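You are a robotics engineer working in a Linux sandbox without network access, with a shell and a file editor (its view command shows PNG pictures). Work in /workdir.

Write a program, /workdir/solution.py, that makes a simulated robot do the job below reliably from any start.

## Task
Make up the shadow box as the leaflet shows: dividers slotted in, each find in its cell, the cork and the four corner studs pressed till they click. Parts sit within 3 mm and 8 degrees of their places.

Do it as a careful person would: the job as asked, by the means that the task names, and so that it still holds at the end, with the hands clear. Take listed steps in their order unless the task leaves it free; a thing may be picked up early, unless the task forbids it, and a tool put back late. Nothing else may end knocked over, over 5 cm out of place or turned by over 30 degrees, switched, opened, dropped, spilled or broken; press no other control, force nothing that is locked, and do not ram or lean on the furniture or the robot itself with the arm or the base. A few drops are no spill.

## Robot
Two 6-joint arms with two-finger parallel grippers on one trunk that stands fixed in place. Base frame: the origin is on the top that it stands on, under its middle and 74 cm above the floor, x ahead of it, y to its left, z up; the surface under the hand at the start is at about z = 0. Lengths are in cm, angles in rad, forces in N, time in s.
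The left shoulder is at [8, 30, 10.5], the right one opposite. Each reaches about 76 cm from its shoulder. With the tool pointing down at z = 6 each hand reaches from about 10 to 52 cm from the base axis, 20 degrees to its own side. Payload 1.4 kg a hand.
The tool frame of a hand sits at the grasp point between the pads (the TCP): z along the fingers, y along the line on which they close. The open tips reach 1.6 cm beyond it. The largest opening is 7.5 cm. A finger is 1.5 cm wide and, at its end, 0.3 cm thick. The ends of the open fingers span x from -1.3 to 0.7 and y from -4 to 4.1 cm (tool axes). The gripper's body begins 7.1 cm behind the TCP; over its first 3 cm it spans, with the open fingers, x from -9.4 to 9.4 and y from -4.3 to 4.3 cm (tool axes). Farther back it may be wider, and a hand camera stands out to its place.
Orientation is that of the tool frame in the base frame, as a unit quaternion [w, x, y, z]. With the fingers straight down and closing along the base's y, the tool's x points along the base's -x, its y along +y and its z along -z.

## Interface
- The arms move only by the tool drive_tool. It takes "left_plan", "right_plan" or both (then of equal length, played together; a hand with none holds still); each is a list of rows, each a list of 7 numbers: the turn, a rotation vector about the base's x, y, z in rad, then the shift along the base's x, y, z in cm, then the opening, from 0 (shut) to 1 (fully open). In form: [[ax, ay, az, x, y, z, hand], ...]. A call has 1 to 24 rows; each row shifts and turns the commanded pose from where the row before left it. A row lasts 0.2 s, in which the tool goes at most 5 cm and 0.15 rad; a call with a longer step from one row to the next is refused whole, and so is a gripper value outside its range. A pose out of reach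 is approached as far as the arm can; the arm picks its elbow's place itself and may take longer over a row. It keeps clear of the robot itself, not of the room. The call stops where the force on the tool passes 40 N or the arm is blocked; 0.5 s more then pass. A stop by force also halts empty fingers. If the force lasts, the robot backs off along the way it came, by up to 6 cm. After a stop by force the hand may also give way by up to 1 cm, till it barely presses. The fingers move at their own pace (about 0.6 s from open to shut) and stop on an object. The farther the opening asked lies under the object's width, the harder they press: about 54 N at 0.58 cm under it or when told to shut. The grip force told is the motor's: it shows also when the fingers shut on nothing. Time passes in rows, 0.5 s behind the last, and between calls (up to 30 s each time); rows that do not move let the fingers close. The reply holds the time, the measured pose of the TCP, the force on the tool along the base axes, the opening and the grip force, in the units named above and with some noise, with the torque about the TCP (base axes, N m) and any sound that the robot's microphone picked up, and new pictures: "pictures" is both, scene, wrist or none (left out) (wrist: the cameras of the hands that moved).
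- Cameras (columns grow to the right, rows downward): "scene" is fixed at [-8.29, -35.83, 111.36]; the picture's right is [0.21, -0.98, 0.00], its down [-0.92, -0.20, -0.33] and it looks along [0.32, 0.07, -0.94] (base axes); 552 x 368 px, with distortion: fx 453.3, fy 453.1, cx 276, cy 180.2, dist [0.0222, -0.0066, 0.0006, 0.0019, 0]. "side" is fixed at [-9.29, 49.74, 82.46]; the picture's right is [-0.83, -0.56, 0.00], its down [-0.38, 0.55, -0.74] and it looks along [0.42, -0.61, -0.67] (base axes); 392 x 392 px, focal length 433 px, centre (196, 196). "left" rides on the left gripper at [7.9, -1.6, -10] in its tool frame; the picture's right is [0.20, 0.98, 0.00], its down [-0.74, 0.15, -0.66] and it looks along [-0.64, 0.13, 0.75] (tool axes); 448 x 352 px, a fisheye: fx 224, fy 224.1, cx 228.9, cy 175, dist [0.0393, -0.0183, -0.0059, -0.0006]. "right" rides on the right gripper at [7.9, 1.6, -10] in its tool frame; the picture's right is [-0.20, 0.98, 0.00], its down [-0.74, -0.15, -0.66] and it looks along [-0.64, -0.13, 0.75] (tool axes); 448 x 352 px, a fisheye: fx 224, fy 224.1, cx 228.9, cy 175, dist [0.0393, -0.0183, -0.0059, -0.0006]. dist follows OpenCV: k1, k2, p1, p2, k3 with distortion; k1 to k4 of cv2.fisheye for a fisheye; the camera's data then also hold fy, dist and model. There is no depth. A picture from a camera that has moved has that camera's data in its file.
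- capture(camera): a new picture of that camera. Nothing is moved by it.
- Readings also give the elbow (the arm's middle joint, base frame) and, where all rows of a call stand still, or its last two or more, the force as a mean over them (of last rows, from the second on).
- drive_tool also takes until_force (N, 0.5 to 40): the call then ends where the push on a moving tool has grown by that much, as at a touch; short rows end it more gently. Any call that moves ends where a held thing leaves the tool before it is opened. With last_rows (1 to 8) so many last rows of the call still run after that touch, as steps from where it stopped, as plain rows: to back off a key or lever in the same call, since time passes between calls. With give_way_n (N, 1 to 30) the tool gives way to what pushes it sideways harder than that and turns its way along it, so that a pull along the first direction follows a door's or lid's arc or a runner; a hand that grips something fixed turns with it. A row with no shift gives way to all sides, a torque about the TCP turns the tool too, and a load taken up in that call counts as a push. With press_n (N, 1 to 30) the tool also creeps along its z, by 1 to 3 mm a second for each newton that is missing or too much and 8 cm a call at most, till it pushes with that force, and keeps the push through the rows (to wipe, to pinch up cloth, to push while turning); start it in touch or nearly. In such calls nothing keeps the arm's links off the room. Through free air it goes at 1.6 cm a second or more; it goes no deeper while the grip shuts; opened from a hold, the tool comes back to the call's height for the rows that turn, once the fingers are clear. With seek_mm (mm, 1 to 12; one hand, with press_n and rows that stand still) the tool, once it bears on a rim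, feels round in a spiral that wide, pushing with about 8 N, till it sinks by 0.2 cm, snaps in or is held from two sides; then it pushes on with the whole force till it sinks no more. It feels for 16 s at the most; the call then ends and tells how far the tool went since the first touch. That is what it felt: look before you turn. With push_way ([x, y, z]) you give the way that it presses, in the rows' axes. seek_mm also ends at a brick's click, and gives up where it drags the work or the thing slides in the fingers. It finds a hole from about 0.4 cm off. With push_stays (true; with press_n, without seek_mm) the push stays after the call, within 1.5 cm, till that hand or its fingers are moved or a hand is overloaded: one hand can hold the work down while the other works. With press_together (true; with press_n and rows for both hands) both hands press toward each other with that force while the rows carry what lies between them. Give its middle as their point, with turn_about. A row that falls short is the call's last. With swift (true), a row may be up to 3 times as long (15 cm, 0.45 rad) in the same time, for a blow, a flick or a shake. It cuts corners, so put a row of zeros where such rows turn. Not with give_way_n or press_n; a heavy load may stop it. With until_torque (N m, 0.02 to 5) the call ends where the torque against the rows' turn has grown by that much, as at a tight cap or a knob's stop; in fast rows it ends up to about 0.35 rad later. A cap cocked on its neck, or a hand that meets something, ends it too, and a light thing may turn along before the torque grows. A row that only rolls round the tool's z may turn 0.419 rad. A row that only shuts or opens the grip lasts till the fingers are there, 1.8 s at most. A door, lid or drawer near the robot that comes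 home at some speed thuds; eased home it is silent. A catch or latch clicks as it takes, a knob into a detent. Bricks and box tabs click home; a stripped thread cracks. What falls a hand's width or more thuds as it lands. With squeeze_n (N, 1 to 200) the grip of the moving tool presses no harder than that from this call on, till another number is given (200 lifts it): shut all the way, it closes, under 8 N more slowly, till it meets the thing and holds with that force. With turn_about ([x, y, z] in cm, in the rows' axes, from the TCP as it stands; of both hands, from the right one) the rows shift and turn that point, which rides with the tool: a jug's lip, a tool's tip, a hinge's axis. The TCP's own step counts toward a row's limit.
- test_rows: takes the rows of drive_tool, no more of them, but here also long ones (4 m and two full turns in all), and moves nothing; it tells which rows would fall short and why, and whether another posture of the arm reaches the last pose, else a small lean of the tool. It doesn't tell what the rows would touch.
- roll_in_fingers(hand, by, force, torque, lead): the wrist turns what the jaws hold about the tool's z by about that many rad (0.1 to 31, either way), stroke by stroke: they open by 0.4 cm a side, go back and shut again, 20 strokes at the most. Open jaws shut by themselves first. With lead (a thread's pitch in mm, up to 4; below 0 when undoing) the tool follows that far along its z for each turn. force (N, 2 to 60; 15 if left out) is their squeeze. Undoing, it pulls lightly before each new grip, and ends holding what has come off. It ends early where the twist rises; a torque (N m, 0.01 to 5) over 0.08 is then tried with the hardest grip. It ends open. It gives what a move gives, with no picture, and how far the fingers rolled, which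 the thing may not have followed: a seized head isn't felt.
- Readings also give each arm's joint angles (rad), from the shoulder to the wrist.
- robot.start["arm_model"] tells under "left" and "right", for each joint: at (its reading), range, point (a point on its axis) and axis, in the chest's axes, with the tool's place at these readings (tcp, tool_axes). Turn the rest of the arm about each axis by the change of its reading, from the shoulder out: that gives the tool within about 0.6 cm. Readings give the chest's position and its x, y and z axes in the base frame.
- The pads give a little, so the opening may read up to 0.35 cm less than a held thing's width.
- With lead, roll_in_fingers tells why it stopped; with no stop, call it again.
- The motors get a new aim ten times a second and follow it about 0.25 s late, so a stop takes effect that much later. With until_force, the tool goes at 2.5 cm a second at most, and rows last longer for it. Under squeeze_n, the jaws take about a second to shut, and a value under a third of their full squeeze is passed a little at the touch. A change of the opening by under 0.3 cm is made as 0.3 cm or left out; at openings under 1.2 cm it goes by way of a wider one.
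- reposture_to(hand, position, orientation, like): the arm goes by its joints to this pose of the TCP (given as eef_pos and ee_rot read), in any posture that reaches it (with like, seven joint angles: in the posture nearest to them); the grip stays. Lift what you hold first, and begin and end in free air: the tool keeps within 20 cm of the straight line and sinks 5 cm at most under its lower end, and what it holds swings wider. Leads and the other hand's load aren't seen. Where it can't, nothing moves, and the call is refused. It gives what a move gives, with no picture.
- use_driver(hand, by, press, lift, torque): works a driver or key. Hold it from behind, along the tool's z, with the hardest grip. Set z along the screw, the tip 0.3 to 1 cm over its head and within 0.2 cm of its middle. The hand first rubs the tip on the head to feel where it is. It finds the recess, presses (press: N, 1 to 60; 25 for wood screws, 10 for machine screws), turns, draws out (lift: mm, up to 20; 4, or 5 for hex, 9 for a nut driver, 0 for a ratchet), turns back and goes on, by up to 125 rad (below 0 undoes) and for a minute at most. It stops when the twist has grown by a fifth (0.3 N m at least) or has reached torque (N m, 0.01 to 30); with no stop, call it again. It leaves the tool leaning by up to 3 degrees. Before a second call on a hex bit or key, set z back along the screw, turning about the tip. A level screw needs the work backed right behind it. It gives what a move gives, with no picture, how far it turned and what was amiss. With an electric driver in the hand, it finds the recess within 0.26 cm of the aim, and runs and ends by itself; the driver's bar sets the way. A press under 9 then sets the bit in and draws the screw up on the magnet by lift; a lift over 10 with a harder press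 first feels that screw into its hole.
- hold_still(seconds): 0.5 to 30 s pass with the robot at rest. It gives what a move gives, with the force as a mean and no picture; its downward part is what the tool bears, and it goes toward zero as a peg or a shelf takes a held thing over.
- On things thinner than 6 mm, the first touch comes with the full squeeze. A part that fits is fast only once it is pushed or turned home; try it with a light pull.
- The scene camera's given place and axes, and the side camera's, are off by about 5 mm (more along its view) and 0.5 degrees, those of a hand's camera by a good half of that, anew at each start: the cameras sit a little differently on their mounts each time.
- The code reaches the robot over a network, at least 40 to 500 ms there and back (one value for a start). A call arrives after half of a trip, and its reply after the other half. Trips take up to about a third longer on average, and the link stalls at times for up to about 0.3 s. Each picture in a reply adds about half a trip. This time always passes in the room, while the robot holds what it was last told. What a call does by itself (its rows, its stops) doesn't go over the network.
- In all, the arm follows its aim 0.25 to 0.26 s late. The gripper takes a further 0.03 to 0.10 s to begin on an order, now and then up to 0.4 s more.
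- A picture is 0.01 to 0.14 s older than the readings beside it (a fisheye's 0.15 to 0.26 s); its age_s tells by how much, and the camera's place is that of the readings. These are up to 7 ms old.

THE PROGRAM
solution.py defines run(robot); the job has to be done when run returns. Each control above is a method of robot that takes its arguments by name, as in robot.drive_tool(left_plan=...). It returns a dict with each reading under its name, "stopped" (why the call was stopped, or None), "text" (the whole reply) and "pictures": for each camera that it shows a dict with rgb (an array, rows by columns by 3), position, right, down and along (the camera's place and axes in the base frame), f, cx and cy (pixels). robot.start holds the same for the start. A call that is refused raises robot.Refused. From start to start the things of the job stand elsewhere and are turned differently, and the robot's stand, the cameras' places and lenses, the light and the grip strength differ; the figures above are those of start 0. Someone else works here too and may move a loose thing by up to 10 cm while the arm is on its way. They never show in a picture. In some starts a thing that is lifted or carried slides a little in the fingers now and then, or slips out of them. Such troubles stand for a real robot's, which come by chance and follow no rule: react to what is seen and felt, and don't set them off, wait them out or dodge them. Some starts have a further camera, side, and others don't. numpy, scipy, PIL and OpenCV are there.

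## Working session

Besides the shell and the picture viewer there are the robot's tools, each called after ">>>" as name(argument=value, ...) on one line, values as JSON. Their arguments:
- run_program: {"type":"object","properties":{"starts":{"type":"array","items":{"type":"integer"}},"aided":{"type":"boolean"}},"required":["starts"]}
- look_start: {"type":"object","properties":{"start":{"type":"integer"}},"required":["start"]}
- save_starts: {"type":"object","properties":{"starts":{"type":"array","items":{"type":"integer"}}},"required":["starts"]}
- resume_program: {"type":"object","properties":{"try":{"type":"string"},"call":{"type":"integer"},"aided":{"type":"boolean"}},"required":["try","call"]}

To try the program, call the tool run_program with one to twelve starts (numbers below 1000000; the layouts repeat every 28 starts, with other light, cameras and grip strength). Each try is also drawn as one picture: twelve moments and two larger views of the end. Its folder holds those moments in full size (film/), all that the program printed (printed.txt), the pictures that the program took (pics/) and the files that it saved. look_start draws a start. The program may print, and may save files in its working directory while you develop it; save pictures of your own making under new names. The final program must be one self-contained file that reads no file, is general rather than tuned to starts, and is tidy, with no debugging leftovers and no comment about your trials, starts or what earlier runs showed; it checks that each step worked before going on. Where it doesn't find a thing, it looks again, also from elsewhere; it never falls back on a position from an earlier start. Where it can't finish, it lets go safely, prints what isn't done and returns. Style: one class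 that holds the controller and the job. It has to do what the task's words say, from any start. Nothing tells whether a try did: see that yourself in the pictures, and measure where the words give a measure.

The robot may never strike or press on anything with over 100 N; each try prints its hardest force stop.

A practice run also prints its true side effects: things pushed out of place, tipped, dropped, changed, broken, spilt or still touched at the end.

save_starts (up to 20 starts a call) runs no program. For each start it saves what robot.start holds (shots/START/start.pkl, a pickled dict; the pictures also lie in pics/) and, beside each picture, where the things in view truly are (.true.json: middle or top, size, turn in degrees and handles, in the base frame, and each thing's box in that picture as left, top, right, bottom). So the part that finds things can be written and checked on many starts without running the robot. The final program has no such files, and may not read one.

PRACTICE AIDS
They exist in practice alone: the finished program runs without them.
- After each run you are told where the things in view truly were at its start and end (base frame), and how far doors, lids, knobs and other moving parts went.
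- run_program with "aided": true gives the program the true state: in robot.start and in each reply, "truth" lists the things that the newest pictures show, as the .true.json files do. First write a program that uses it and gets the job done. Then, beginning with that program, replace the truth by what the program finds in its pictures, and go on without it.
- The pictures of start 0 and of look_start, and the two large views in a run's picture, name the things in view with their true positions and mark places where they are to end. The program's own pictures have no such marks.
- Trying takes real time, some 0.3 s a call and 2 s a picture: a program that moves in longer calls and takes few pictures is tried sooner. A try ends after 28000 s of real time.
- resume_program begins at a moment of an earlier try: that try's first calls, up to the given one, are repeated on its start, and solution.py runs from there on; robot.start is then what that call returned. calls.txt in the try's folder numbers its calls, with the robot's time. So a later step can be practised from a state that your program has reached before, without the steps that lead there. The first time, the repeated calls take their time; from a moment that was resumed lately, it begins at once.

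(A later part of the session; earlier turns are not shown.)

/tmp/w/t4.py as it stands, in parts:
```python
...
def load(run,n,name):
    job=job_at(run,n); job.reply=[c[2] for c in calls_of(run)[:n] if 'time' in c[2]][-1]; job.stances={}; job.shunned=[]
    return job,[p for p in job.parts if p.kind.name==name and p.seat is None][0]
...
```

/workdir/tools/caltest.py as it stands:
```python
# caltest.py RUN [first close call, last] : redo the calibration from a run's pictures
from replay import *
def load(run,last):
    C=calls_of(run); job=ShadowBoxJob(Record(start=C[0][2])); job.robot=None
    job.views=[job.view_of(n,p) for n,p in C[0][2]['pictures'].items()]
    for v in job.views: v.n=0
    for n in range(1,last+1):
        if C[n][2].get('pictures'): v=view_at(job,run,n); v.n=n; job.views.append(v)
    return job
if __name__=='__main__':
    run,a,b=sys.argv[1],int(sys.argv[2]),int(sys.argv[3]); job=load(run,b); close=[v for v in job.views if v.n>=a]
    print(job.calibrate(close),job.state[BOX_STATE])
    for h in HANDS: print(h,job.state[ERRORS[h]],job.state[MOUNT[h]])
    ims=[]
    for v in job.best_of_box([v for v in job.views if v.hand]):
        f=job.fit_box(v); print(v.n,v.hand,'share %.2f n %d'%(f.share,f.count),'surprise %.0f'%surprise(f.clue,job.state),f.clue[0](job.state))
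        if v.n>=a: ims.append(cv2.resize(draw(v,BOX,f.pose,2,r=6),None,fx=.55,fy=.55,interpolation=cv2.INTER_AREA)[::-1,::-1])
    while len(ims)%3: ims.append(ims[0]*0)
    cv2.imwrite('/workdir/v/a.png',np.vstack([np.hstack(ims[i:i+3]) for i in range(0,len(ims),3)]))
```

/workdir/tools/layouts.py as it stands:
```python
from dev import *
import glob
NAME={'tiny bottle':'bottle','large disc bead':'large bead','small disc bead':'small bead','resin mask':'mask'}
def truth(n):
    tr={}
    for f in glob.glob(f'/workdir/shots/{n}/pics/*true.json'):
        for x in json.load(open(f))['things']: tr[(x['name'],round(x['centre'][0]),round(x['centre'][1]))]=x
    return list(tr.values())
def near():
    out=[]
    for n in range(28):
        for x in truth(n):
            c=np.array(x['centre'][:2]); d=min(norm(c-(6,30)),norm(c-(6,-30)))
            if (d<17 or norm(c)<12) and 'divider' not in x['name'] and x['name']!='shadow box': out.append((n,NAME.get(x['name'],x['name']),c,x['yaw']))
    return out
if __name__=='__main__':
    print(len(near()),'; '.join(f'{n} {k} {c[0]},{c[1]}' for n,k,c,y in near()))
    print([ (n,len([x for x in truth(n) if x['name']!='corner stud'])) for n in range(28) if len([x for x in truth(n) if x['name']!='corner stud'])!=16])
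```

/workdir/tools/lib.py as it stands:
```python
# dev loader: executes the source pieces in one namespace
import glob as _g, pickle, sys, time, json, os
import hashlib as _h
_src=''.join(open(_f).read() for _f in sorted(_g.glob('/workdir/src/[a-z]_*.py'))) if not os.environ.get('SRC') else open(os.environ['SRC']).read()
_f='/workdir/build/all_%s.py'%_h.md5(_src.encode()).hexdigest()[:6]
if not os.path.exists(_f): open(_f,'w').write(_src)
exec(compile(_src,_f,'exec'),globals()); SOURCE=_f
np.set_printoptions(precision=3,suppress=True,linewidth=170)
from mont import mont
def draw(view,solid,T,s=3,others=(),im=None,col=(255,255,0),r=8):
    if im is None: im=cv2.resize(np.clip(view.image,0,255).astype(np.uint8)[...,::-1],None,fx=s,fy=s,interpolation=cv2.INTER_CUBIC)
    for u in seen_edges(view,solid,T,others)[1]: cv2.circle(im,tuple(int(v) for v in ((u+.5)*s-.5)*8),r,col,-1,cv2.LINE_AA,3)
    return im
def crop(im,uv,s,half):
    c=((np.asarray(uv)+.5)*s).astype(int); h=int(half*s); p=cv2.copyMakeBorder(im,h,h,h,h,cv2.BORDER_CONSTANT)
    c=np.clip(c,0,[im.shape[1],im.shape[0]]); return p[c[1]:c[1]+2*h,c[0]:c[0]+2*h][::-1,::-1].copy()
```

```bash
cd /workdir; ls runs/037_start246/pics | grep png | tail -32 | tr '\n' ' '; echo; sed -n '355,412p' runs/037_start246/calls.txt | awk '{printf "%s:%s:%s ", $1,$2,substr($4,1,4)}'; echo; cat runs/037_start246/pics/$(ls runs/037_start246/pics | grep json | tail -1); echo; grep -n "PLAN small cog" -A14 runs/038_start246/log.txt | cut -c1-150
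```

```text
405_left.png 407_left.png 410_left.png 412_left.png 414_left.png 418_left.png 420_left.png 422_left.png 425_left.png 427_left.png 429_left.png 432_left.png 434_left.png 436_left.png 440_left.png 442_left.png 444_left.png 447_left.png 449_left.png 451_left.png 454_left.png 456_left.png 458_left.png 462_left.png 464_left.png 466_left.png 469_left.png 471_left.png 473_left.png 476_left.png 478_left.png 480_left.png 
355:627.7:test 356:629.4:driv 357:632.7:driv 358:633.0:test 359:636.5:driv 360:637.5:test 361:639.8:driv 362:640.1:test 363:642.8:driv 364:646.1:driv 365:646.3:test 366:649.3:driv 367:650.4:test 368:653.3:driv 369:653.7:test 370:655.4:driv 371:659.0:driv 372:659.3:test 373:662.8:driv 374:663.8:test 375:667.4:driv 376:667.7:test 377:669.4:driv 378:673.0:driv 379:673.2:test 380:675.1:driv 381:676.0:test 382:678.0:driv 383:678.3:test 384:681.0:driv 385:684.4:driv 386:684.6:test 387:686.9:driv 388:688.0:test 389:690.1:driv 390:690.4:test 391:693.1:driv 392:696.7:driv 393:696.9:test 394:701.0:driv 395:702.5:test 396:706.4:driv 397:706.7:test 398:708.4:driv 399:712.0:driv 400:712.3:test 401:714.2:driv 402:715.3:test 403:717.6:driv 404:717.9:test 405:719.6:driv 406:723.6:driv 407:723.9:test 408:726.2:driv 409:727.5:test 410:730.0:driv 411:730.4:test 412:733.1:driv 
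{"position": [26.79, 28.7, 24.71], "right": [-0.1733, 0.9846, 0.021], "down": [0.754, 0.1189, 0.646], "along": [0.6336, 0.1278, -0.7631], "f": 224.0, "cx": 228.9, "cy": 175.0, "fy": 224.1, "dist": [0.0393, -0.0183, -0.0059, -0.0006], "model": "fisheye", "age_s": 0.191}
271:#307 t601 PLAN small cog left lean 10  cost 1.8 w2.2/4.2 lead 0 gap 2.0 from [9 -3] to [32 2] 
272-#312 t614  measure small cog 0.26 [-0.23 -0.03 0.28 0.01]
273-#312 t614 LOOK_AGAIN
274-#312 t614   look_again -> None 
275-#312 t614 pick False
276:#312 t614 PLAN small cog left lean 10  cost 1.6 w2.2/4.2 lead 0 gap 2.0 from [9 -3] to [32 2] 
277-#314 t618  measure small cog 0.96 [-0.20 0.16 0.38 0.19]
278-#315 t621  settle True n 1 err [0.01 0.08 0.03] 
279-#316 t622  glide feel_table  err [0.01 -0.13 0.59] F [1 -2 6] 
280-#316 t622  table 0.04
281-#318 t626  settle True n 2 err [-0.01 0.06 -0.05] 
282-#319 t629  close True 2.19 26.4 [0.01 -0.01 0.12]
283-#320 t630  glide rise  err [-0.03 0.17 -0.58] F [0 0 -1] 
284-#320 t630  held merit 0.92 [0.07 0.00 0.01] [-1 -1 18]  
285-#320 t630 pick True
286-#322 t634  box share 0.85 n 281 [-0.13 -0.07 0.14] [-6 -2 9]
287-#322 t634  held merit 0.90 [-0.01 -0.00 -0.00] [-2 -2 11]  
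288-#323 t637  settle True n 1 err [-0.13 0.02 -0.09] miss [-0.08 0.10 1.53] 0
289-#324 t637  box share 0.87 n 282 [-0.02 -0.07 0.07] [-7 -3 5]
290-#324 t637  held merit 0.87 [-0.00 0.00 -0.00] [-2 -2 1]  miss [-0.06 0.11 1.57] 1
```

```bash
cd /workdir; cat src/m_job.py
```

```text
# ------------------------------------------------------------------------------------ the controller

# The calibration state: per arm ten joint errors and the camera's [shift, turn] on its mount; then the box.
ERRORS = {"left": slice(0, 10), "right": slice(16, 26)}
MOUNT = {"left": slice(10, 16), "right": slice(26, 32)}
BOX_STATE = slice(32, 36)  # x, y, yaw, z
STATE_SPREAD = np.array(([0.03] * 6 + [0.015] * 4 + [0.2, 0.2, 0.45] + [0.005] * 3) * 2 + [1.5, 1.5, 0.06, 0.05])
ARM_NOISE = np.array([0.05] * 3 + [0.003] * 3)  # what the arm's model leaves unexplained, at the tool
CLEAR_HEIGHT = 5.2  # above everything that lies on the table
PARKED_HEIGHT = 40  # the least height of a parked tool
CARRY_HEIGHT = 5.9  # of a carried part's bottom
SHOVE = 5.5  # how far a part is pushed out of a corner
TAPS = np.array([(0, 0), (0, 0), (0.07, 0), (-0.07, 0), (0, 0.07), (0, -0.07), (0.14, 0), (-0.14, 0), (0.09, 0.09), (-0.09, -0.09),
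                 (0.09, -0.09), (-0.09, 0.09)])  # where to try a seat, along the fingers' width and across it
BERTHS = np.array([(0, 2, 0, 0, 0), (0, 0, 0, 0, 0), (0, -1, -2.5, 0, 0)])  # the clearances on the way, from ample to scant
BENDS = (-0.12, 1.85, 1.41), (0.1, 1.6, 1.2), (-0.05, 2.05, 1.41), (-0.35, 1.6, 0.9)  # of an arm that is drawn in
LEAST_ROOM = np.array([0.2, -2.8, -4.0, 0.2, 0.2])  # the clearances of a stance where there is no better one
UNREACHABLE = 100  # the cost of a stance that can't be taken
GLIMPSED, FOUND = 0.3, 0.5  # the least ratings of a part seen from afar and from near by


def cheapest(plans):
    return min(filter(None, plans), key=lambda plan: plan.cost, default=None)


class ShadowBoxJob:
    """Controls the two arms and does the job."""

    def __init__(self, robot):
        self.robot, self.reply = robot, robot.start
        self.aim = {hand: self.reading(hand) for hand in HANDS}
        self.grip = {hand: min(FULL_OPENING, self.reply[hand + "_opening"]) for hand in HANDS}
        self.state, self.covariance = np.zeros(len(STATE_SPREAD)), np.diag(STATE_SPREAD ** 2)
        self.lag = {hand: np.zeros(6) for hand in HANDS}  # how far the joints come to rest short of their aim
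        self.adrift = set()  # the hands whose aim is unsure after a move that fell short
        self.held = None  # the part in the fingers, its hand and its pose in the tool's axes
        self.clicked = None  # whether the part taken last has clicked home or popped off again; None before either
        self.lenses = {hand: lens_of(self.reply["pictures"][hand]) for hand in HANDS}
        self.views = []  # the latest pictures of all the table
        self.parts = [Record(kind=kind, pose=None, seat=None, misses=0, confirmed=False, tilted=False, home=False, lifted=False)
                      for kind in KINDS for _ in kind.goals]
        self.shunned = []  # (hand, joint angles, price) of stances that didn't work
        self.stances = {}  # those worked out for the plan in the making
        self.mirages = []  # (kind, spot) where a part seemed to be and wasn't
        self.leaflet = self.table = self.rack = None

    # ---- where things are

    def reading(self, hand):
        return pose_from_reading(self.reply[hand + "_eef_pos"], self.reply[hand + "_ee_rot"])

    def angles(self, hand):
        """The joint angles by the motors, worked out from the finer reading of the tool's pose."""
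        q = joints_for(hand, self.reading(hand))
        return np.delete(self.reply[hand + "_joint angles"], 2) if q is None else q

    def links(self, hand, q=None, state=None):
        q, state = self.angles(hand) if q is None else q, self.state if state is None else state
        return forward(hand, q + joint_errors(state[ERRORS[hand]], q))

    def tool(self, hand, q=None, state=None):
        """The true pose of the tool."""
        return self.links(hand, q, state)[3]

    def mount(self, hand, state=None):
        """The camera's pose in the tool's axes."""
        return nudged(CAMERA[hand], (self.state if state is None else state)[MOUNT[hand]])

    def camera(self, hand, q=None, state=None):
        return self.tool(hand, q, state) @ self.mount(hand, state)

    def box(self, state=None):
        return flat_pose(*(self.state if state is None else state)[BOX_STATE])

    def filled_box(self):
        contents = [(part.kind.solid, part.seat) for part in self.parts if part.seat is not None]
        return model(BOX.cones, BOX.blocks, [BOX.lines], contents=contents)

    def angles_for(self, hand, T):
        """The motor angles that truly bring the tool to this pose, or None."""
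        q = joints_for(hand, T)
        if q is None:
            return None
        errors = self.state[ERRORS[hand]]
        return q - joint_errors(errors, q - joint_errors(errors, q))

    def place_of(self, part):
        """Where a part stands, loose or in the box; None while it is held or not found."""
        return part.pose if part.seat is None else self.box() @ part.seat

    def in_box(self, where):
        return (abs(offset(self.box(), where)[:2]) < (BOX_LENGTH, BOX_WIDTH)).all()

    def obstacles(self, but=None):
        """The models and poses of what lies on the table."""
        found = [(BOX, self.box()), (RACK, self.rack), (FEET, np.eye(4))]
        found += [(part.kind.solid, self.place_of(part)) for part in self.parts if part is not but]
        return [(solid, where) for solid, where in found if where is not None]

    def gap_to_things(self, points, but=None):
        """Each point's distance from the nearest thing on the table, up to a few cm."""
        gaps = np.full(len(points), 6.0)
        for solid, where in self.obstacles(but):
            local = apply(inverse(where), points)
            if norm(local, axis=1).min() < solid.reach + 6:
                gaps = np.minimum(gaps, distance_to(solid, local))
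        return gaps

    def clearances(self, hand, q, other_q=None, loaded=True):
        """The arm's least distances from the robot's body, the leaflet, the table's edge, the other arm and things below."""
        links = self.links(hand, q)
        arm = link_spheres(links)
        spheres = np.vstack([arm, finger_spheres(links)])
        low = arm[arm[:, 2] - arm[:, 3] < CLEAR_HEIGHT]
        body = (body_gaps(links) + 2 * (np.arange(len(FIXED_SPHERES) + 5) >= len(FIXED_SPHERES))).min()
        if loaded and self.held and self.held.hand == hand:
            load = apply(links[3] @ self.held.pose, np.c_[np.linspace(-1, 1, 7) * self.held.part.kind.radius, np.zeros((7, 2))])
            spheres = np.vstack([spheres, np.c_[load + (0, 0, 1), np.ones(7)]])
            low = np.vstack([low, np.c_[load, np.full(7, 0.6)][load[:, 2] < CLEAR_HEIGHT]])
            body = min(body, sphere_gaps(spheres[-7:], FIXED_SPHERES).min())
        centres, radii = spheres[:, :3], spheres[:, 3]
        return np.array([body, (leaflet_gap(apply(inverse(self.leaflet), centres)) - radii).min() - 1.6,
                         ((self.table[:, 2] - centres[:, :2] @ self.table[:, :2].T).min(1) - radii).min(),
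                         sphere_gaps(spheres, link_spheres(self.links(OTHER[hand], other_q))).min() - 1,
                         (np.minimum(low[:, 2], self.gap_to_things(low[:, :3])) - low[:, 3]).min() if len(low) else 6])

    # ---- moving

    def rows_through(self, hand, poses, step=4.9, turn_step=0.148):
        """The rows that lead from the hand's aim through these poses of its readings, and its aims before and after each.

        The rows are rounded as the robot takes them, each making up for the one before.
        """
        rows, aims = [], [self.aim[hand]]
        for T in poses:
            count = int(max(norm(turn_of(T @ inverse(aims[-1]))) / turn_step, norm(T[:3, 3] - aims[-1][:3, 3]) / step)) + 1
            for left in range(count, 0, -1):
                aim = aims[-1]
                turn, shift = (turn_of(T @ inverse(aim)) / left).round(4), ((T[:3, 3] - aim[:3, 3]) / left).round(2)
                rows.append([*turn.tolist(), *shift.tolist(), self.grip[hand] / FULL_OPENING])
                aims.append(pose(aim[:3, 3] + shift, turn) @ shifted(aim, -aim[:3, 3]))
        return rows, aims

    def drive(self, hand, poses=(), grip=None, still=0, step=4.9, picture=False, **options):
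        """Command the tool through these poses of its readings, at most step a row. Tells whether all rows ran."""
        self.grip[hand] = self.grip[hand] if grip is None else float(np.clip(grip, 0, FULL_OPENING))
        rows, aims = self.rows_through(hand, poses, step)
        rows += [[0.0] * 6 + [self.grip[hand] / FULL_OPENING]] * max(still, not rows)
        for first in range(0, len(rows), 24):
            shown = {"pictures": "wrist"} if picture and first + 24 >= len(rows) else {}
            self.reply = self.robot.drive_tool(**{hand + "_plan": rows[first:first + 24]}, **shown, **options)
            for sound in re.findall(r"\b(snap|pop)\b", self.reply["text"]):
                self.clicked = sound == "snap"
            short = re.search(r"out of reach\D*(\d+)", self.reply["text"])
            if self.reply["stopped"] or short:
                by_rows = step < 1 and not self.reply["stopped"]
                self.aim[hand] = aims[:first + int(short[1])][-1] if by_rows else self.reading(hand)
                self.adrift.add(hand)
                return False
        self.aim[hand] = aims[-1]
        return True

    def anchor(self, hand):
        """In free air, have the robot aim at the pose in which the arm stands."""
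        with contextlib.suppress(self.robot.Refused):
            self.reply = self.robot.reposture_to(hand=hand, position=self.reply[hand + "_eef_pos"],
                                                 orientation=self.reply[hand + "_ee_rot"], like=self.reply[hand + "_joint angles"])
        self.aim[hand], self.lag[hand] = self.reading(hand), np.zeros(6)
        self.adrift.discard(hand)

    def in_reach(self, hand, path):
        """Whether the robot would take the arm through these joint angles."""
        some = [path[i] for i in np.unique(np.linspace(0, len(path) - 1, 24).round().astype(int))]
        rows, _ = self.rows_through(hand, [forward(hand, q)[3] for q in some], np.inf, np.inf)
        return "fall short" not in self.robot.test_rows(**{hand + "_plan": rows})["text"]

    def leg(self, hand, start, goal):
        """Joint angles, one set a row, that lead from start to goal with the tool's height changing evenly."""
        ends = [forward(hand, q)[3] for q in (start, goal)]
        probes = [forward(hand, start + (goal - start) * share)[3] for share in np.linspace(0, 1, 7)]
        steps = np.array([offset(a, b) for a, b in zip(probes, probes[1:])])
        count = int(6 * max(norm(steps[:, :3], axis=1).max() / 4, norm(steps[:, 3:], axis=1).max() / 0.14)) + 1
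        shares = np.clip((np.arange(count + 1) + 0.5) / count, 0, 1)
        path = []
        for share in shares[:-1]:
            q = start + (goal - start) * share
            T = forward(hand, q)[3]
            dip = ends[0][2, 3] + (ends[1][2, 3] - ends[0][2, 3]) * share - T[2, 3]
            lifted = joints_for(hand, raised(T, dip)) if dip > 0 and T[2, 3] < 16 else q
            path.append(lifted if joint_margin(lifted) > 0.01 else q)
        return path + [goal]

    def route(self, hand, start, goal, onward):
        """A clear path between two sets of joint angles, drawn in toward the shoulder where need be, or None."""
        def is_clear(q, berth):
            """Whether the arm is no nearer to anything than it has to be at the ends."""
            place = forward(hand, q)[3][:3, 3]
            needed = np.min([berth, *[gaps + 0.15 * np.maximum(berth, 0) * norm(place - end) for gaps, end in ends]], 0)
            return (self.clearances(hand, q) > needed - 0.3).all()

        ends = [(self.clearances(hand, q), forward(hand, q)[3][:3, 3]) for q in (start, goal)]
        detours = [[]] + [[np.r_[q[0], bend, np.pi / 2, q[5]] for q in stops] for bend in BENDS
                          for stops in ([(start + goal) / 2], [start], [goal], [start, goal])]
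        refused = []
        for berth in BERTHS:
            for index, stops in enumerate(detours):
                path = [q for a, b in zip([start, *stops], [*stops, goal]) for q in self.leg(hand, a, b)]
                if index not in refused and all(is_clear(q, berth) for q in path):
                    if self.in_reach(hand, [*path, *onward]):
                        return path
                    refused.append(index)
        return None

    def travel(self, hand, goal, onward=(), grip=None, **options):
        """Take the arm through free air to these joint angles, if it can go on to those onward. Tells whether it got there."""
        if hand in self.adrift:
            self.anchor(hand)
        if grip is not None and grip < self.grip[hand] - 0.3:
            self.drive(hand, grip=grip)
        path = self.route(hand, self.angles(hand), goal, onward)
        return path is not None and self.drive(hand, [forward(hand, q)[3] for q in path], grip, **options)

    def park(self, hand):
        """Fold the arm up out of the other's way."""
        if self.reading(hand)[2, 3] > PARKED_HEIGHT:
            return True
        return any(self.clearances(hand, q).min() > 0 and self.travel(hand, q)
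                   for q in (PARKED + [azimuth, 0, 0, 0, 0, 0] for azimuth in (-0.3, 0, 0.4, -0.8)))

    def give(self, hand, q):
        """How far each joint gives way to a newton that pushes the fingertips up."""
        _, slope = linearised(lambda angles: apply(self.tool(hand, angles), (0, 0, TIP))[2:], q)
        return slope[0] / JOINT_STIFFNESS

    def glide(self, hand, T, push=0.0, **options):
        """Move straight to a true pose of the tool, allowing for the joints' lag, and aim beyond it to push down there."""
        q = self.angles_for(hand, T)
        return q is not None and self.drive(hand, [forward(hand, q + self.lag[hand] - push * self.give(hand, q))[3]], **options)

    def settle(self, hand, T, tolerance, lever=0.0, upright=0.6, run_up=0.8):
        """Bring the tool to a true pose within tolerance, also at lever from it; a miss in height counts by upright.

        The joints' friction leaves them short by an amount that depends on their way, so each try comes down
        on the pose in the same way, with every joint moving, and corrects the aim by what the last one missed.
        """
        goal, above = self.angles_for(hand, T), self.angles_for(hand, raised(T, run_up))
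        if goal is None or above is None:
            return False
        way = np.where(above - goal < -0.003, -1, 1) * np.maximum(abs(above - goal), 0.014)
        for attempt in range(5):
            aim = goal + self.lag[hand]
            if not self.drive(hand, [forward(hand, aim + way * share)[3] for share in (1, 1, 0.45, 0)], still=2):
                if self.reply["stopped"]:
                    return False
                self.drive(hand, [forward(hand, aim)[3]], still=2)
                return norm(offset(T, self.tool(hand))[:3]) < 0.5 + tolerance
            here = self.tool(hand)
            miss = norm([*(here[:3, 3] - T[:3, 3]) * (1, 1, upright), lever * turn_of(here @ inverse(T))[2]])
            if self.reply[hand + "_force"][2] > 10 and miss > tolerance:
                break
            self.lag[hand] = np.clip(self.lag[hand] + (goal - self.angles(hand)) * (0.7 if attempt > 1 else 1), -0.03, 0.03)
            if miss < (tolerance * (1 + attempt / 4) if attempt < 4 else 0.5 + tolerance):
                return True
        self.lag[hand] = np.zeros(6)
        self.adrift.add(hand)
        return False

    # ---- looking

    def view_of(self, name, picture):
        """A picture with what is needed to measure in it."""
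        hand = name if name in HANDS else None
        view = Record(hand=hand, image=picture["rgb"].astype(np.float32), lens=lens_of(picture), gripper=None)
        view.tones = colours(view.image)
        if hand:
            view.q = self.angles(hand)
            view.camera = self.camera(hand)
            view.gripper = inverse(self.mount(hand)), self.reply[hand + "_opening"]
        else:
            view.camera = pose_from_axes(picture["position"], [picture[axis] for axis in ("right", "down", "along")])
        arms = [link_spheres(self.links(side))[~HAND_SPHERES | (side != hand)] for side in HANDS]
        view.clear = clear_pixels(view.lens, view.camera, np.vstack([FIXED_SPHERES, *arms]), view.gripper)
        return view

    def look(self, name):
        """A new picture, or the one that came with the last move."""
        pictures = self.reply.get("pictures") or {}
        picture = pictures.pop(name, None) or self.robot.capture(camera=name)["pictures"][name]
        return self.view_of(name, picture)

    def look_from(self, hand, q, grip=None, onward=()):
        """A picture from these joint angles, or None. At rest in free air, an aim that has strayed is set right."""
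        if not self.travel(hand, q, onward, grip=grip, still=2, picture=True):
            return None
        view, strayed = self.look(hand), offset(self.aim[hand], self.reading(hand))
        if norm(strayed[:3]) > 0.8 or norm(strayed[3:]) > 0.04:
            self.anchor(hand)
        return view

    def viewpoints(self, hand, heights):
        """Joint angles all round the arm from which its camera looks down on the table."""
        found = []
        side = -1 if hand == "left" else 1
        for azimuth in np.arange(-90, 106, 15) * DEG * side:
            for radius in (22, 29, 36, 42):
                place = SHOULDER[hand][:2] + radius * np.array([np.cos(azimuth), np.sin(azimuth)])
                for yaw, lean in ((0, 0), (-50, -10), (50, -10), (-95, -20), (95, -20)):
                    options = (self.angles_for(hand, tool_pose((*place, z), azimuth + yaw * DEG, lean * DEG)) for z in heights)
                    q = next((q for q in options if joint_margin(q) > 0.07), None)
                    if q is not None and self.clearances(hand, q).min() > 1.6 and guard_gap(q, FULL_OPENING) > 1:
                        found.append(q)
        return found

    def shows(self, camera, view, points):
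        """How well a camera at this pose, masked like the view, shows each point: 0 (not) to 1 (near, from above)."""
        local = apply(inverse(camera), points)
        distance = norm(local, axis=1)
        visible = sample(view.clear, project(view.lens, local)[None])[0] > 200
        return visible * np.clip((camera[2, 3] / distance - 0.5) * 4, 0, 1) * np.clip((55 - distance) / 15, 0, 1)

    def blank_view(self, hand, opening=FULL_OPENING):
        """The lens of a hand's camera and what the gripper leaves of its picture."""
        lens = self.lenses[hand]
        return Record(lens=lens, clear=clear_pixels(lens, np.eye(4), np.empty((0, 4)), (inverse(self.mount(hand)), opening)))

    def sweep(self, centre=None):
        """Picture all the table that the arms reach, or the part of it round a place. Returns the views."""
        spots = GRID[::3, ::3].reshape(-1, 2)
        spots = np.c_[spots, np.zeros(len(spots))]
        nearest = np.min([norm(spots[:, :2] - SHOULDER[hand][:2], axis=1) for hand in HANDS], 0)
        behind = apply(inverse(self.leaflet), spots)
        spots = spots[(nearest > 8) & (nearest < 64) & (spots[:, 0] > -4) & (behind[:, 0] < np.where(abs(behind[:, 1]) < 21, 0, 14))
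                      & ((self.table[:, 2] - spots[:, :2] @ self.table[:, :2].T).min(1) > 5)]
        if centre is not None:
            spots = spots[norm(spots[:, :2] - centre[:2, 3], axis=1) < 14]
        options = []
        for hand in HANDS:
            blank = self.blank_view(hand)
            options += [(hand, q, self.shows(self.camera(hand, q), blank, spots)) for q in self.viewpoints(hand, (14.5, 13, 11))]
        wanted, chosen = np.ones(len(spots)), []
        while options and len(chosen) < 14:
            best = max(options, key=lambda option: option[2] @ wanted)
            if best[2] @ wanted < min(10, len(spots) / 20):
                break
            chosen.append(best)
            wanted *= 1 - 0.9 * best[2]
        lower_first = sorted(HANDS, key=lambda hand: self.reading(hand)[2, 3] > PARKED_HEIGHT)
        return [view for hand in lower_first for view in self.tour(hand, [q for side, q, _ in chosen if side == hand])]

    def tour(self, hand, stops):
        """Pictures from each of these joint angles, the nearest first."""
        views, stops = [], list(stops)
        if stops:
            self.park(OTHER[hand])
        while stops:
            stops.sort(key=lambda q: norm(q - self.angles(hand)))
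            views.append(self.look_from(hand, stops.pop(0), FULL_OPENING))
        return [view for view in views if view]

    # ---- calibration

    def learn(self, clues):
        self.state, self.covariance = estimate(self.state, self.covariance, clues, self.state)

    def finger_clue(self, hand):
        """Where the camera sits on its mount, from the open fingers, which stand still in its pictures."""
        views = [view for view in self.views if view.hand == hand and view.gripper[1] > FULL_OPENING - 0.1]
        image = np.median([view.image for view in views], 0)
        steady = Record(image=image, lens=views[0].lens, clear=np.full(image.shape[:2], 255, np.uint8))
        found = fit(steady, OPEN_FINGERS, inverse(CAMERA[hand]), [0.3] * 3 + [0.005] * 3, (8, 6, 4, 3, 2, 1.5))
        trust = found.information * (found.share > 0.6)
        return lambda state: offset(found.pose, inverse(self.mount(hand, state))), trust

    def fit_box(self, view, others=(), flipped=False):
        """Fit the box in a hand's picture. The result also holds the clue that this gives on the state."""
        def expected(state):
            return inverse(self.camera(view.hand, view.q, state)) @ self.box(state)

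        guess = expected(self.state)
        _, J = linearised(lambda state: offset(guess, expected(state)), self.state)
        from_tool = inverse(self.tool(view.hand, view.q)) @ self.box()
        _, K = linearised(lambda step: offset(from_tool, nudged(np.eye(4), step) @ from_tool), np.zeros(6))
        noise = K @ np.diag(ARM_NOISE ** 2) @ K.T
        spread = J @ self.covariance @ J.T + noise
        doubt = np.sqrt(np.trace(spread[:3, :3]) + 100 * np.trace(spread[3:, 3:]))
        guess, fits = guess @ flat_pose(0, 0, np.pi * flipped), []
        solid = self.filled_box()
        draws = np.random.default_rng(0).multivariate_normal(np.zeros(6), spread, int(6 * np.sqrt(spread[2, 2]))) * 1.3
        for step in [np.zeros(6), *draws, *-draws]:
            starts = scan(view, solid, nudged(guess, step), min(11, 2 * doubt), np.arange(-10, 11, 2.5) * DEG, 0.4) if doubt > 0.5 else []
            fits += [fit(view, solid, guess, spread * 4, (8, 8, 6, 6, 5, 4, 3, 2, 1.5), start, others)
                     for start in starts[:2 if fits else 1 + round(doubt)] or [guess]]
            found = max(fits, key=lambda each: each.count * each.share)
            if found.share > 0.55 or doubt < 1.5:
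                break
        trust = np.linalg.inv(np.linalg.inv(found.information + 1e-3 * np.eye(6)) * 4 + noise)
        found.clue = lambda state: offset(found.pose, expected(state)), trust
        found.good = found.share > 0.55 and found.count > 70
        return found

    def box_views(self, hand, count):
        """Joint angles, unlike each other, from which the hand's camera sees much of the box."""
        points = apply(self.box(), CELL_POINTS)
        blank = self.blank_view(hand)
        options = [(self.shows(camera, blank, points).mean() * min(1.0, 26 / norm(camera[:3, 3] - points.mean(0))), q)
                   for q in self.viewpoints(hand, (9, 7.5)) for camera in [self.camera(hand, q)]]
        chosen = []
        while options and len(chosen) < count:
            chosen.append(max(options, key=lambda o: o[0] * min([1.5] + [norm(o[1] - q) for q in chosen]) ** 0.5)[1])
        return chosen

    def calibrate(self, close):
        """Work out each arm's errors and the box's pose from pictures of the fingers and of the box, close ones first.

        Tells whether the box stood still from the first close view to the last and both hands saw it well.
        """
        box = find_box(close)
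        mean, covariance = np.r_[np.zeros(BOX_STATE.start), box[:2, 3], yaw_of(box), 0], np.diag(STATE_SPREAD ** 2)
        fingers = [self.finger_clue(hand) for hand in HANDS]
        self.state, self.covariance = estimate(mean, covariance, fingers, mean)
        if sum(self.fit_box(view, flipped=True).count - self.fit_box(view).count for view in self.best_of_box(close)[:4]) > 0:
            mean[BOX_STATE][2] += np.pi
            self.state[BOX_STATE][2] += np.pi
        clues = {}
        for view in self.best_of_box(close) * 2 + self.best_of_box([view for view in self.views if view.hand]):
            found = None if id(view) in clues else self.fit_box(view)
            if found and found.good and (any(view is each for each in close) or surprise(found.clue, self.state) < 150):
                clues[id(view)] = found.clue
                self.state, self.covariance = estimate(mean, covariance, fingers + list(clues.values()), self.state)
        for view in self.views:
            if view.hand:
                view.camera = self.camera(view.hand, view.q)
        agreeing = [id(view) in clues and surprise(clues[id(view)], self.state) < 60 for view in close]
        return agreeing[0] and agreeing[-1] and {view.hand for view, good in zip(close, agreeing) if good} == set(HANDS)

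    def best_of_box(self, views):
        """The views that show a fair part of the box, the best first."""
        points = apply(self.box(), CELL_POINTS)
        rated = [(self.shows(view.camera, view, points).mean(), view) for view in views]
        return [view for share, view in sorted(rated, key=lambda pair: -pair[0]) if share > 0.2]

    def map_room(self):
        self.leaflet = find_leaflet(self.views)
        self.table = table_edge(self.views)

    def survey(self):
        """Find the leaflet, the table, the box and the parts, and calibrate both arms."""
        self.views = [self.look(name) for name in list(self.reply["pictures"])]
        self.map_room()
        box = find_box(self.views)
        self.state[BOX_STATE] = *box[:2, 3], yaw_of(box), 0
        self.views += self.sweep()
        box = find_box(self.views)
        self.state[BOX_STATE] = *box[:2, 3], yaw_of(box), 0
        for _ in range(3):
            right, left = (self.box_views(hand, 4) for hand in ("right", "left"))
            rounds = ("right", right[:1]), ("right", right[1:]), ("left", left), ("right", right[:1])
            close = [view for hand, stops in rounds for view in self.tour(hand, stops)]
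            self.views += close
            if self.calibrate(close):
                break
        self.map_room()
        self.views = [view for view in self.views if view.hand]
        self.rack = find_rack(self.views, self.open_table(GRID, 4))
        self.take_stock(self.views)
```

```bash
cd /workdir; cat > /tmp/w/cams.py <<'E'
import sys,glob,json,os
run,a,b=sys.argv[1],int(sys.argv[2]),int(sys.argv[3])
for f in sorted(glob.glob(f'/workdir/runs/{run}/pics/*.json'),key=lambda f:int(os.path.basename(f).split('_')[0])):
    n=int(os.path.basename(f).split('_')[0])
    if a<=n<=b:
        d=json.load(open(f)); p=d['position']; al=d['along']; t=p[2]/-al[2] if al[2]<0 else 0
        print(os.path.basename(f)[:-5][:5],'(%.0f %.0f %.0f)->(%.0f %.0f)'%(*p,p[0]+t*al[0],p[1]+t*al[1]),end=' | ')
E
python /tmp/w/cams.py 037_start246 300 480; echo; cat tools/mont.py | head -30; cat tools/show.py | head -30
```

```text
353_l (9 -4 11)->(-3 -53) | 355_l (9 -4 6)->(3 -31) | 358_l (9 -4 10)->(-0 -49) | 361_l (25 13 11)->(49 -27) | 363_l (25 13 10)->(47 -23) | 369_l (25 13 11)->(46 -23) | 371_l (37 -11 19)->(40 0) | 374_l (37 -12 13)->(40 -4) | 375_l (37 -12 13)->(40 -4) | 383_l (37 -11 18)->(40 -0) | 385_l (20 14 19)->(25 24) | 387_l (20 14 18)->(25 24) | 393_l (20 14 18)->(24 24) | 395_l (35 35 18)->(44 22) | 398_l (26 23 25)->(47 22) | 400_l (27 29 25)->(47 33) | 403_l (41 20 18)->(39 36) | 405_l (32 24 22)->(38 37) | 407_l (27 29 25)->(47 33) | 410_l (37 21 18)->(42 36) | 412_l (27 29 25)->(47 33) | 414_l (26 23 25)->(47 22) | 418_l (40 36 18)->(40 21) | 420_l (26 23 25)->(46 22) | 422_l (27 29 25)->(47 33) | 425_l (30 29 17)->(51 28) | 427_l (27 29 25)->(47 32) | 429_l (32 24 23)->(38 37) | 432_l (32 23 17)->(48 34) | 434_l (32 25 22)->(38 37) | 436_l (27 29 25)->(47 33) | 440_l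 (43 21 18)->(36 35) | 442_l (27 29 25)->(47 33) | 444_l (26 23 25)->(47 22) | 447_l (32 32 18)->(46 25) | 449_l (27 29 25)->(47 33) | 451_l (26 23 25)->(47 22) | 454_l (33 35 17)->(48 23) | 456_l (27 29 25)->(47 32) | 458_l (32 24 23)->(38 37) | 462_l (34 21 17)->(46 37) | 464_l (27 29 25)->(47 33) | 466_l (26 23 25)->(47 22) | 469_l (38 34 20)->(42 23) | 471_l (27 29 25)->(47 33) | 473_l (32 24 23)->(38 37) | 476_l (42 36 18)->(37 22) | 478_l (26 23 25)->(47 22) | 480_l (27 29 25)->(47 33) | 
import sys,cv2,numpy as np
def mont(ims,cols,s=1,labels=None):
    ims=[cv2.imread(i) if isinstance(i,str) else i for i in ims]
    ims=[cv2.resize(i,None,fx=s,fy=s,interpolation=cv2.INTER_CUBIC) if s!=1 else i.copy() for i in ims]
    h=max(i.shape[0] for i in ims); w=max(i.shape[1] for i in ims)
    rows=(len(ims)+cols-1)//cols
    o=np.zeros((rows*h,cols*w,3),np.uint8)
    for k,i in enumerate(ims):
        if labels: cv2.putText(i,str(labels[k]),(4,16),0,0.55,(0,255,255),1,cv2.LINE_AA)
        o[k//cols*h:k//cols*h+i.shape[0],k%cols*w:k%cols*w+i.shape[1]]=i
    return o
if __name__=='__main__':
    a=sys.argv
    cv2.imwrite(a[1],mont(a[4:],int(a[2]),float(a[3]),[x.split('/')[-1][:-4] for x in a[4:]]))
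# show.py RUN out.png scale half n1 n2 ... : pictures of calls with the logged fits
from dev import *
def fits(run):
    try: return calls(f'/workdir/runs/{run}/fits.pkl')
    except FileNotFoundError: return []
def picture(C,n):
    while not C[n][2].get('pictures'): n-=1
    return list(C[n][2]['pictures'].items())[0]
def shown(run,ns,s,half,box=True,marks=True):
    C=calls(f'/workdir/runs/{run}/calls.pkl'); F=fits(run); out=[]
    for n in ns:
        name,p=picture(C,n); v=Record(image=p['rgb'].astype(np.float32),lens=lens_of(p)); v.clear=np.full(v.image.shape[:2],255,np.uint8)
        im=cv2.resize(bgr(v),None,fx=s,fy=s,interpolation=cv2.INTER_CUBIC); c=project(v.lens,inverse(CAMERA[name])[:3,3]+[0,0,0]) if name in HANDS else (200,180)
        c=project(v.lens,apply(inverse(CAMERA[name]),[0,0,1.8]))
        for m,nm,hand,gr,items in F:
            if m==n and marks:
                v.clear=clear_pixels(v.lens,np.eye(4),np.empty((0,4)),gr)
                for it,col in zip(items,[(255,255,0),(0,255,255)]):
                    if it and not hasattr(it[0],'contents'): it[0].contents=()
                    if it and (box or col[0]): draw(v,it[0],it[1],s,it[2],im,col,r=9)
                if nm=='seated': c=project(v.lens,items[0][1][:3,3])
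        im=crop(im,c,s,half) if half else im[::-1,::-1].copy()
        cv2.putText(im,str(n),(3,14),0,.5,(255,255,255),1); out.append(im)
    return out
if __name__=='__main__':
    run,s,half,cols=sys.argv[1],float(sys.argv[2]),int(sys.argv[3]),int(sys.argv[4])
    ims=shown(run,[int(a) for a in sys.argv[5:]],s,half,box=not os.environ.get('NOBOX'),marks=not os.environ.get('BARE'))
    while len(ims)%cols: ims.append(ims[0]*0)
    cv2.imwrite('/workdir/v/a.png',np.vstack([np.hstack(ims[i:i+cols]) for i in range(0,len(ims),cols)]))
```

```bash
cd /workdir; cat tools/stocktest.py; cat tools/dev.py; python /tmp/w/cams.py 037_start244 690 1100 | cut -c1-6000
```

```text
# stocktest.py RUN... : redo take_stock on a run's survey, against the truth
from caltest import *
from layouts import truth,NAME
from multiprocessing import Pool
def one(run):
    last=[n for n,t,k,h in log_of(run) if t.startswith('STOCK')][0]; job=load(run,last); d=pickle.load(open(snaps(run)[0][1],'rb'))
    if run=='019_start21': job.calibrate([v for v in job.views if 30<=v.n<=52])
    else: job.state,job.covariance=d['state'],d['covariance']
    job.leaflet,job.table,job.rack=d['leaflet'],d['table'],d['rack']; views=[v for v in job.views if v.hand]
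    for v in views: v.camera=job.camera(v.hand,v.q)
    log={}; old=job.assign
    def assign(parts,rated):
        if rated:
            S=sorted(rated,key=lambda p:-p[0]); log[parts[0].kind.name]=[r for i,(r,w) in enumerate(S) if all(norm(w[:2,3]-o[:2,3])>1.5 for _,o in S[:i])]
        return old(parts,rated)
    job.assign=assign; t=time.process_time(); job.take_stock(views); tr=truth(int(run.split('start')[1])%28); s=f'{run} cpu {time.process_time()-t:.0f}'
    for k in KINDS:
        xs=[x for x in tr if NAME.get(x['name'],x['name'])==k.name]; e=[]; n=len(k.goals)
        for p in job.parts:
            if p.kind is not k: continue
            if p.pose is None: e.append('NONE')
            elif xs and 'stud' not in k.name:
                x=min(xs,key=lambda x:norm(p.pose[:2,3]-x['centre'][:2])); miss=norm(p.pose[:2,3]-x['centre'][:2])
                if miss>3.5: e.append('off %.0f at %.0f,%.0f'%(miss,*p.pose[:2,3]))
        r=log[k.name]+[0]
        if e or r[n-1]<.6 or (r[n]>r[n-1]-.15 and not k.racked): s+=f' | {k.name} '+' '.join(e)+' '+','.join('%.2f'%x for x in r[max(0,n-2):n+1])
    return s
if __name__=='__main__':
    runs=[os.path.basename(d) for a in sys.argv[1:] for d in sorted(glob.glob(f'/workdir/runs/{a}*'))]
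    with Pool(2,maxtasksperchild=1) as P:
        for s in P.imap(one,runs): print(s,flush=True)
# dev helpers: recording robot wrapper and replay
from lib import *
class Rec:
    """wraps the robot, logs calls and replies (with pictures) to calls.pkl"""
    def __init__(s,robot):
        s.r=robot; s.Refused=robot.Refused; s.f=open('calls.pkl','wb'); s.start=robot.start; s.n=0; s.truth={}
        pickle.dump(('start',{},robot.start),s.f); s.f.flush()
    def __getattr__(s,name):
        def call(**k):
            r=getattr(s.r,name)(**k); s.n+=1; pickle.dump((name,k,r),s.f); s.f.flush(); return r
        return call
def calls(path):
    f=open(path,'rb'); out=[]
    while True:
        try: out.append(pickle.load(f))
        except (EOFError,pickle.UnpicklingError): return out
class Fake:
    """kinematic stand-in that returns the start pictures"""
    class Refused(Exception): pass
    def __init__(s,n):
        s.start=pickle.load(open(f'/workdir/shots/{n}/start.pkl','rb')); s.pics=dict(s.start['pictures']); s.d=dict(s.start); s.t=0
        s.T={h:pose_from_reading(s.d[h+'_eef_pos'],s.d[h+'_ee_rot']) for h in HANDS}
    def drive_tool(s,pictures=None,**k):
        from scipy.spatial.transform import Rotation as R
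        for h in HANDS:
            for r in k.get(h+'_plan',[]):
                assert norm(r[:3])<=.15 and norm(r[3:6])<=5
                T=s.T[h].copy(); T[:3,:3]=pose(turn=r[:3])[:3,:3]@T[:3,:3]; T[:3,3]+=r[3:6]; s.T[h]=T; s.t+=.2
                if joint_margin(joints_for(h,T))<0: print('LIMIT',h,joints_for(h,T))
            s.d[h+'_eef_pos']=s.T[h][:3,3].tolist(); s.d[h+'_ee_rot']=np.roll(R.from_matrix(s.T[h][:3,:3]).as_quat(),1).tolist()
        s.t+=.8
        return {**s.d,'time':s.t,'stopped':None,'text':'','pictures':dict(s.pics) if pictures else {}}
    def capture(s,camera): return {'pictures':dict(s.pics)}
class Replay:
    """returns the recorded replies in order, whatever is asked"""
    class Refused(Exception): pass
        s.c=calls(path); s.start=s.c[0][2]; s.i=0
    def __getattr__(s,name):
        def call(**k):
            s.i+=1
            assert s.c[s.i][0]==name,(s.i,s.c[s.i][0],name)
            return s.c[s.i][2]
        return call
def load_views(run):
    """a job with all recorded pictures as views (uncalibrated)"""
    R=Replay(f'/workdir/runs/{run}/calls.pkl'); job=ShadowBoxJob(R); job.views=[]
    for i,(name,k,r) in enumerate(R.c):
        if name!='capture': job.reply=r
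        for n,p in (r.get('pictures') or {}).items():
            v=job.view_of(n,p); v.call=i; v.name=n; v.truth=r.get('truth'); v.reply=job.reply; job.views.append(v)
    job.calls=R.c
    return job
def bgr(view): return np.clip(view.image,0,255).astype(np.uint8)[...,::-1].copy()
def calibrated(run,fresh=False):
    job=load_views(run); f=f'/workdir/runs/{run}/cal.pkl'
    if os.path.exists(f) and not fresh: job.state,job.covariance,job.leaflet,job.table=pickle.load(open(f,'rb'))
    else:
        allv=job.views; job.views=allv[:23]; job.map_room(); box=find_box(job.views); job.state[BOX_STATE]=*box[:2,3],yaw_of(box),0
        job.views=allv; job.calibrate(); job.views=allv[:23]; job.map_room(); job.views=allv
        pickle.dump((job.state,job.covariance,job.leaflet,job.table),open(f,'wb'))
    for v in job.views:
        if v.hand: v.camera=job.camera(v.hand,v.q); v.gripper=(inverse(job.mount(v.hand)),v.gripper[1])
    return job
690_r (23 -44 24)->(36 -63) | 692_r (35 -42 27)->(26 -48) | 694_r (44 -36 26)->(37 -44) | 696_r (21 -10 26)->(24 -20) | 698_r (13 -50 26)->(24 -48) | 700_r (10 -58 26)->(21 -58) | 704_r (22 -1 18)->(38 0) | 707_r (26 2 19)->(37 -3) | 709_r (34 4 23)->(38 -5) | 712_r (20 -14 26)->(12 -6) | 714_r (27 -2 26)->(19 7) | 716_r (15 -10 24)->(29 6) | 718_r (22 -44 24)->(35 -62) | 720_r (8 -51 26)->(19 -52) | 722_r (28 -47 26)->(36 -40) | 724_r (28 -20 27)->(27 -31) | 726_r (41 -45 27)->(32 -52) | 728_r (16 -53 27)->(6 -51) | 734_l (35 18 27)->(33 30) | 737_l (26 34 27)->(30 24) | 739_l (33 34 27)->(37 24) | 741_l (26 34 27)->(30 25) | 744_l (35 18 26)->(33 30) | 746_l (22 -5 27)->(29 5) | 750_r (28 -47 27)->(37 -40) | 752_r (28 -57 27)->(38 -52) | 754_r (8 -51 27)->(19 -51) | 756_r (27 -2 26)->(19 6) | 759_r (25 -5 26)->(29 -15) | 761_r (30 -32 26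)->(24 -41) | 763_r (30 -32 26)->(24 -41) | 765_r (25 -5 27)->(29 -15) | 768_r (28 -47 26)->(36 -39) | 770_r (28 -57 26)->(38 -52) | 772_r (8 -51 27)->(19 -51) | 774_r (27 -2 26)->(19 6) | 779_l (35 18 27)->(33 30) | 781_l (22 -5 27)->(29 5) | 783_l (27 34 27)->(30 24) | 785_l (27 34 27)->(30 24) | 788_l (35 18 27)->(33 30) | 790_l (21 -5 27)->(28 5) | 794_r (28 -47 27)->(37 -40) | 796_r (28 -57 27)->(38 -52) | 798_r (8 -52 27)->(19 -52) | 800_r (27 -2 26)->(19 6) | 804_r (25 -5 26)->(29 -15) | 806_r (31 -33 26)->(24 -41) | 808_r (31 -33 26)->(24 -41) | 810_r (25 -5 27)->(29 -15) | 812_r (28 -47 26)->(36 -40) | 814_r (28 -57 26)->(38 -52) | 816_r (8 -51 26)->(19 -52) | 818_r (27 -2 26)->(19 6) | 823_l (35 18 27)->(33 30) | 825_l (22 -5 27)->(28 5) | 827_l (27 34 27)->(30 24) | 829_l (27 34 27)->(30 24) | 832_l (35 18 27)->(33 30) | 834_l (21 -5 27)->(28 4) | 839_r (28 -47 27)->(37 -40) | 841_r (28 -57 26)->(38 -52) | 843_r (8 -51 26)->(18 -51) | 845_r (27 -2 27)->(19 7) | 848_r (25 -5 26)->(29 -15) | 850_r (30 -32 26)->(24 -41) | 852_r (30 -32 26)->(24 -41) | 854_r (25 -5 26)->(29 -15) | 856_r (28 -47 26)->(36 -40) | 858_r (28 -57 26)->(38 -52) | 860_r (8 -51 26)->(19 -51) | 862_r (27 -2 27)->(19 6) | 867_l (35 18 27)->(33 30) | 869_l (21 -5 27)->(28 5) | 871_l (27 34 27)->(30 24) | 874_l (27 34 27)->(30 24) | 877_l (35 18 27)->(33 30) | 879_l (21 -5 27)->(28 5) | 883_r (28 -47 27)->(37 -40) | 885_r (28 -57 26)->(38 -52) | 887_r (8 -51 26)->(19 -52) | 889_r (27 -2 26)->(19 6) | 892_r (25 -5 27)->(29 -15) | 894_r (30 -33 26)->(24 -41) | 896_r (30 -33 26)->(24 -41) | 898_r (25 -5 27)->(29 -15) | 900_r (28 -47 27)->(36 -39) | 902_r (28 -57 26)->(38 -52) | 904_r (8 -51 27)->(19 -52) | 906_r (27 -2 26)->(19 7) | 911_l (35 18 27)->(33 30) | 914_l (21 -5 27)->(28 5) | 916_l (27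 34 27)->(30 24) | 918_l (27 34 27)->(30 24) | 921_l (35 18 27)->(33 30) | 923_l (21 -5 27)->(28 5) | 927_r (28 -47 27)->(37 -40) | 929_r (28 -57 26)->(38 -52) | 931_r (8 -51 27)->(19 -51) | 933_r (27 -2 27)->(19 6) | 936_r (25 -5 27)->(29 -15) | 938_r (31 -32 27)->(24 -41) | 940_r (30 -32 27)->(24 -41) | 942_r (25 -5 27)->(29 -15) | 944_r (28 -47 26)->(36 -39) | 946_r (28 -57 27)->(38 -52) | 948_r (8 -51 26)->(18 -51) | 950_r (27 -2 27)->(19 6) | 955_l (35 18 27)->(33 30) | 958_l (22 -4 27)->(28 5) | 960_l (27 34 27)->(30 24) | 962_l (27 34 27)->(30 24) | 965_l (35 18 27)->(33 30) | 967_l (22 -5 27)->(28 5) | 971_r (28 -47 27)->(37 -40) | 973_r (28 -57 27)->(38 -52) | 975_r (8 -51 27)->(19 -52) | 977_r (27 -2 27)->(19 7) | 980_r (25 -5 27)->(29 -15) | 982_r (31 -33 26)->(24 -41) | 984_r (30 -33 26)->(24 -41) | 986_r (25 -5 27)->(29 -15) | 988_r (28 -47 26)->(36 -40) | 990_r (28 -57 27)->(38 -52) | 992_r (8 -51 26)->(19 -51) | 994_r (27 -2 27)->(20 6) | 999_l (35 18 27)->(33 30) | 1002_ (21 -5 27)->(28 5) | 1004_ (26 34 27)->(30 24) | 1006_ (26 34 27)->(30 24) | 1009_ (34 18 26)->(33 30) | 1011_ (21 -4 27)->(28 5) | 1015_ (28 -47 27)->(37 -40) | 1017_ (28 -57 27)->(38 -52) | 1019_ (8 -51 26)->(19 -52) | 1021_ (27 -2 27)->(19 6) | 1024_ (25 -5 26)->(29 -15) | 1026_ (31 -33 27)->(24 -41) | 
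```

```bash
cd /workdir; ls runs/037_start244/film; grep "PLAN corner" runs/038_start244/log.txt | cut -c1-140; python /tmp/w/cams.py 037_start244 540 689 | cut -c1-3000; python - <<'E'
import cv2,glob,numpy as np
fs=sorted(glob.glob('/workdir/runs/037_start244/film/*')); print(fs[-3:])
E
```

```text
00_0s.png
01_54s.png
02_98s.png
03_193s.png
04_303s.png
05_422s.png
06_646s.png
07_837s.png
08_1034s.png
09_1277s.png
10_1494s.png
11_1817s.png
#433 t744 PLAN corner stud right lean 10  cost 1.5 w1.2/3.2 lead 0 gap 14.9 from [30 2] to [16 -1] 
#460 t785 PLAN corner stud left lean 10  cost 1.6 w1.2/3.2 lead 0 gap 15.2 from [39 7] to [29 -2] 
#487 t830 PLAN corner stud right lean 10  cost 1.7 w1.2/3.2 lead 0 gap 13.2 from [39 2] to [29 -26] 
#513 t875 PLAN corner stud right lean 20  cost 4.9 w1.2/3.2 lead 0 gap 19.7 from [42 9] to [15 -26] 
542_l (30 10 16)->(49 4) | 544_l (21 4 16)->(39 -7) | 546_l (21 4 15)->(37 -7) | 559_l (21 4 16)->(38 -7) | 563_r (32 -3 16)->(50 10) | 566_r (31 -3 10)->(42 5) | 567_r (31 -3 10)->(42 5) | 571_r (32 -3 16)->(48 9) | 573_r (20 -29 16)->(40 -22) | 575_r (20 -29 14)->(37 -23) | 585_r (20 -30 16)->(38 -23) | 587_r (46 6 20)->(39 12) | 590_r (45 7 14)->(41 10) | 595_r (46 6 20)->(39 11) | 598_r (14 -22 19)->(18 -29) | 600_r (14 -22 18)->(17 -28) | 603_r (14 -22 17)->(17 -28) | 608_r (14 -22 17)->(17 -28) | 619_r (14 -22 17)->(16 -27) | 657_r (14 -22 20)->(16 -28) | 659_r (21 -7 20)->(33 -11) | 661_r (28 -13 21)->(24 -5) | 663_r (12 -17 19)->(23 -4) | 665_r (37 -8 21)->(38 -16) | 670_l (19 -2 22)->(12 -7) | 673_l (18 -2 21)->(31 -0) | 675_l (13 -3 18)->(21 -18) | 677_l (12 -8 21)->(19 -2) | 679_l (21 -5 26)->(28 4) | 681_l (35 18 26)->(33 30) | 683_l (28 20 26)->(26 31) | 686_l (26 34 27)->(30 24) | 
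['/workdir/runs/037_start244/film/09_1277s.png', '/workdir/runs/037_start244/film/10_1494s.png', '/workdir/runs/037_start244/film/11_1817s.png']
```

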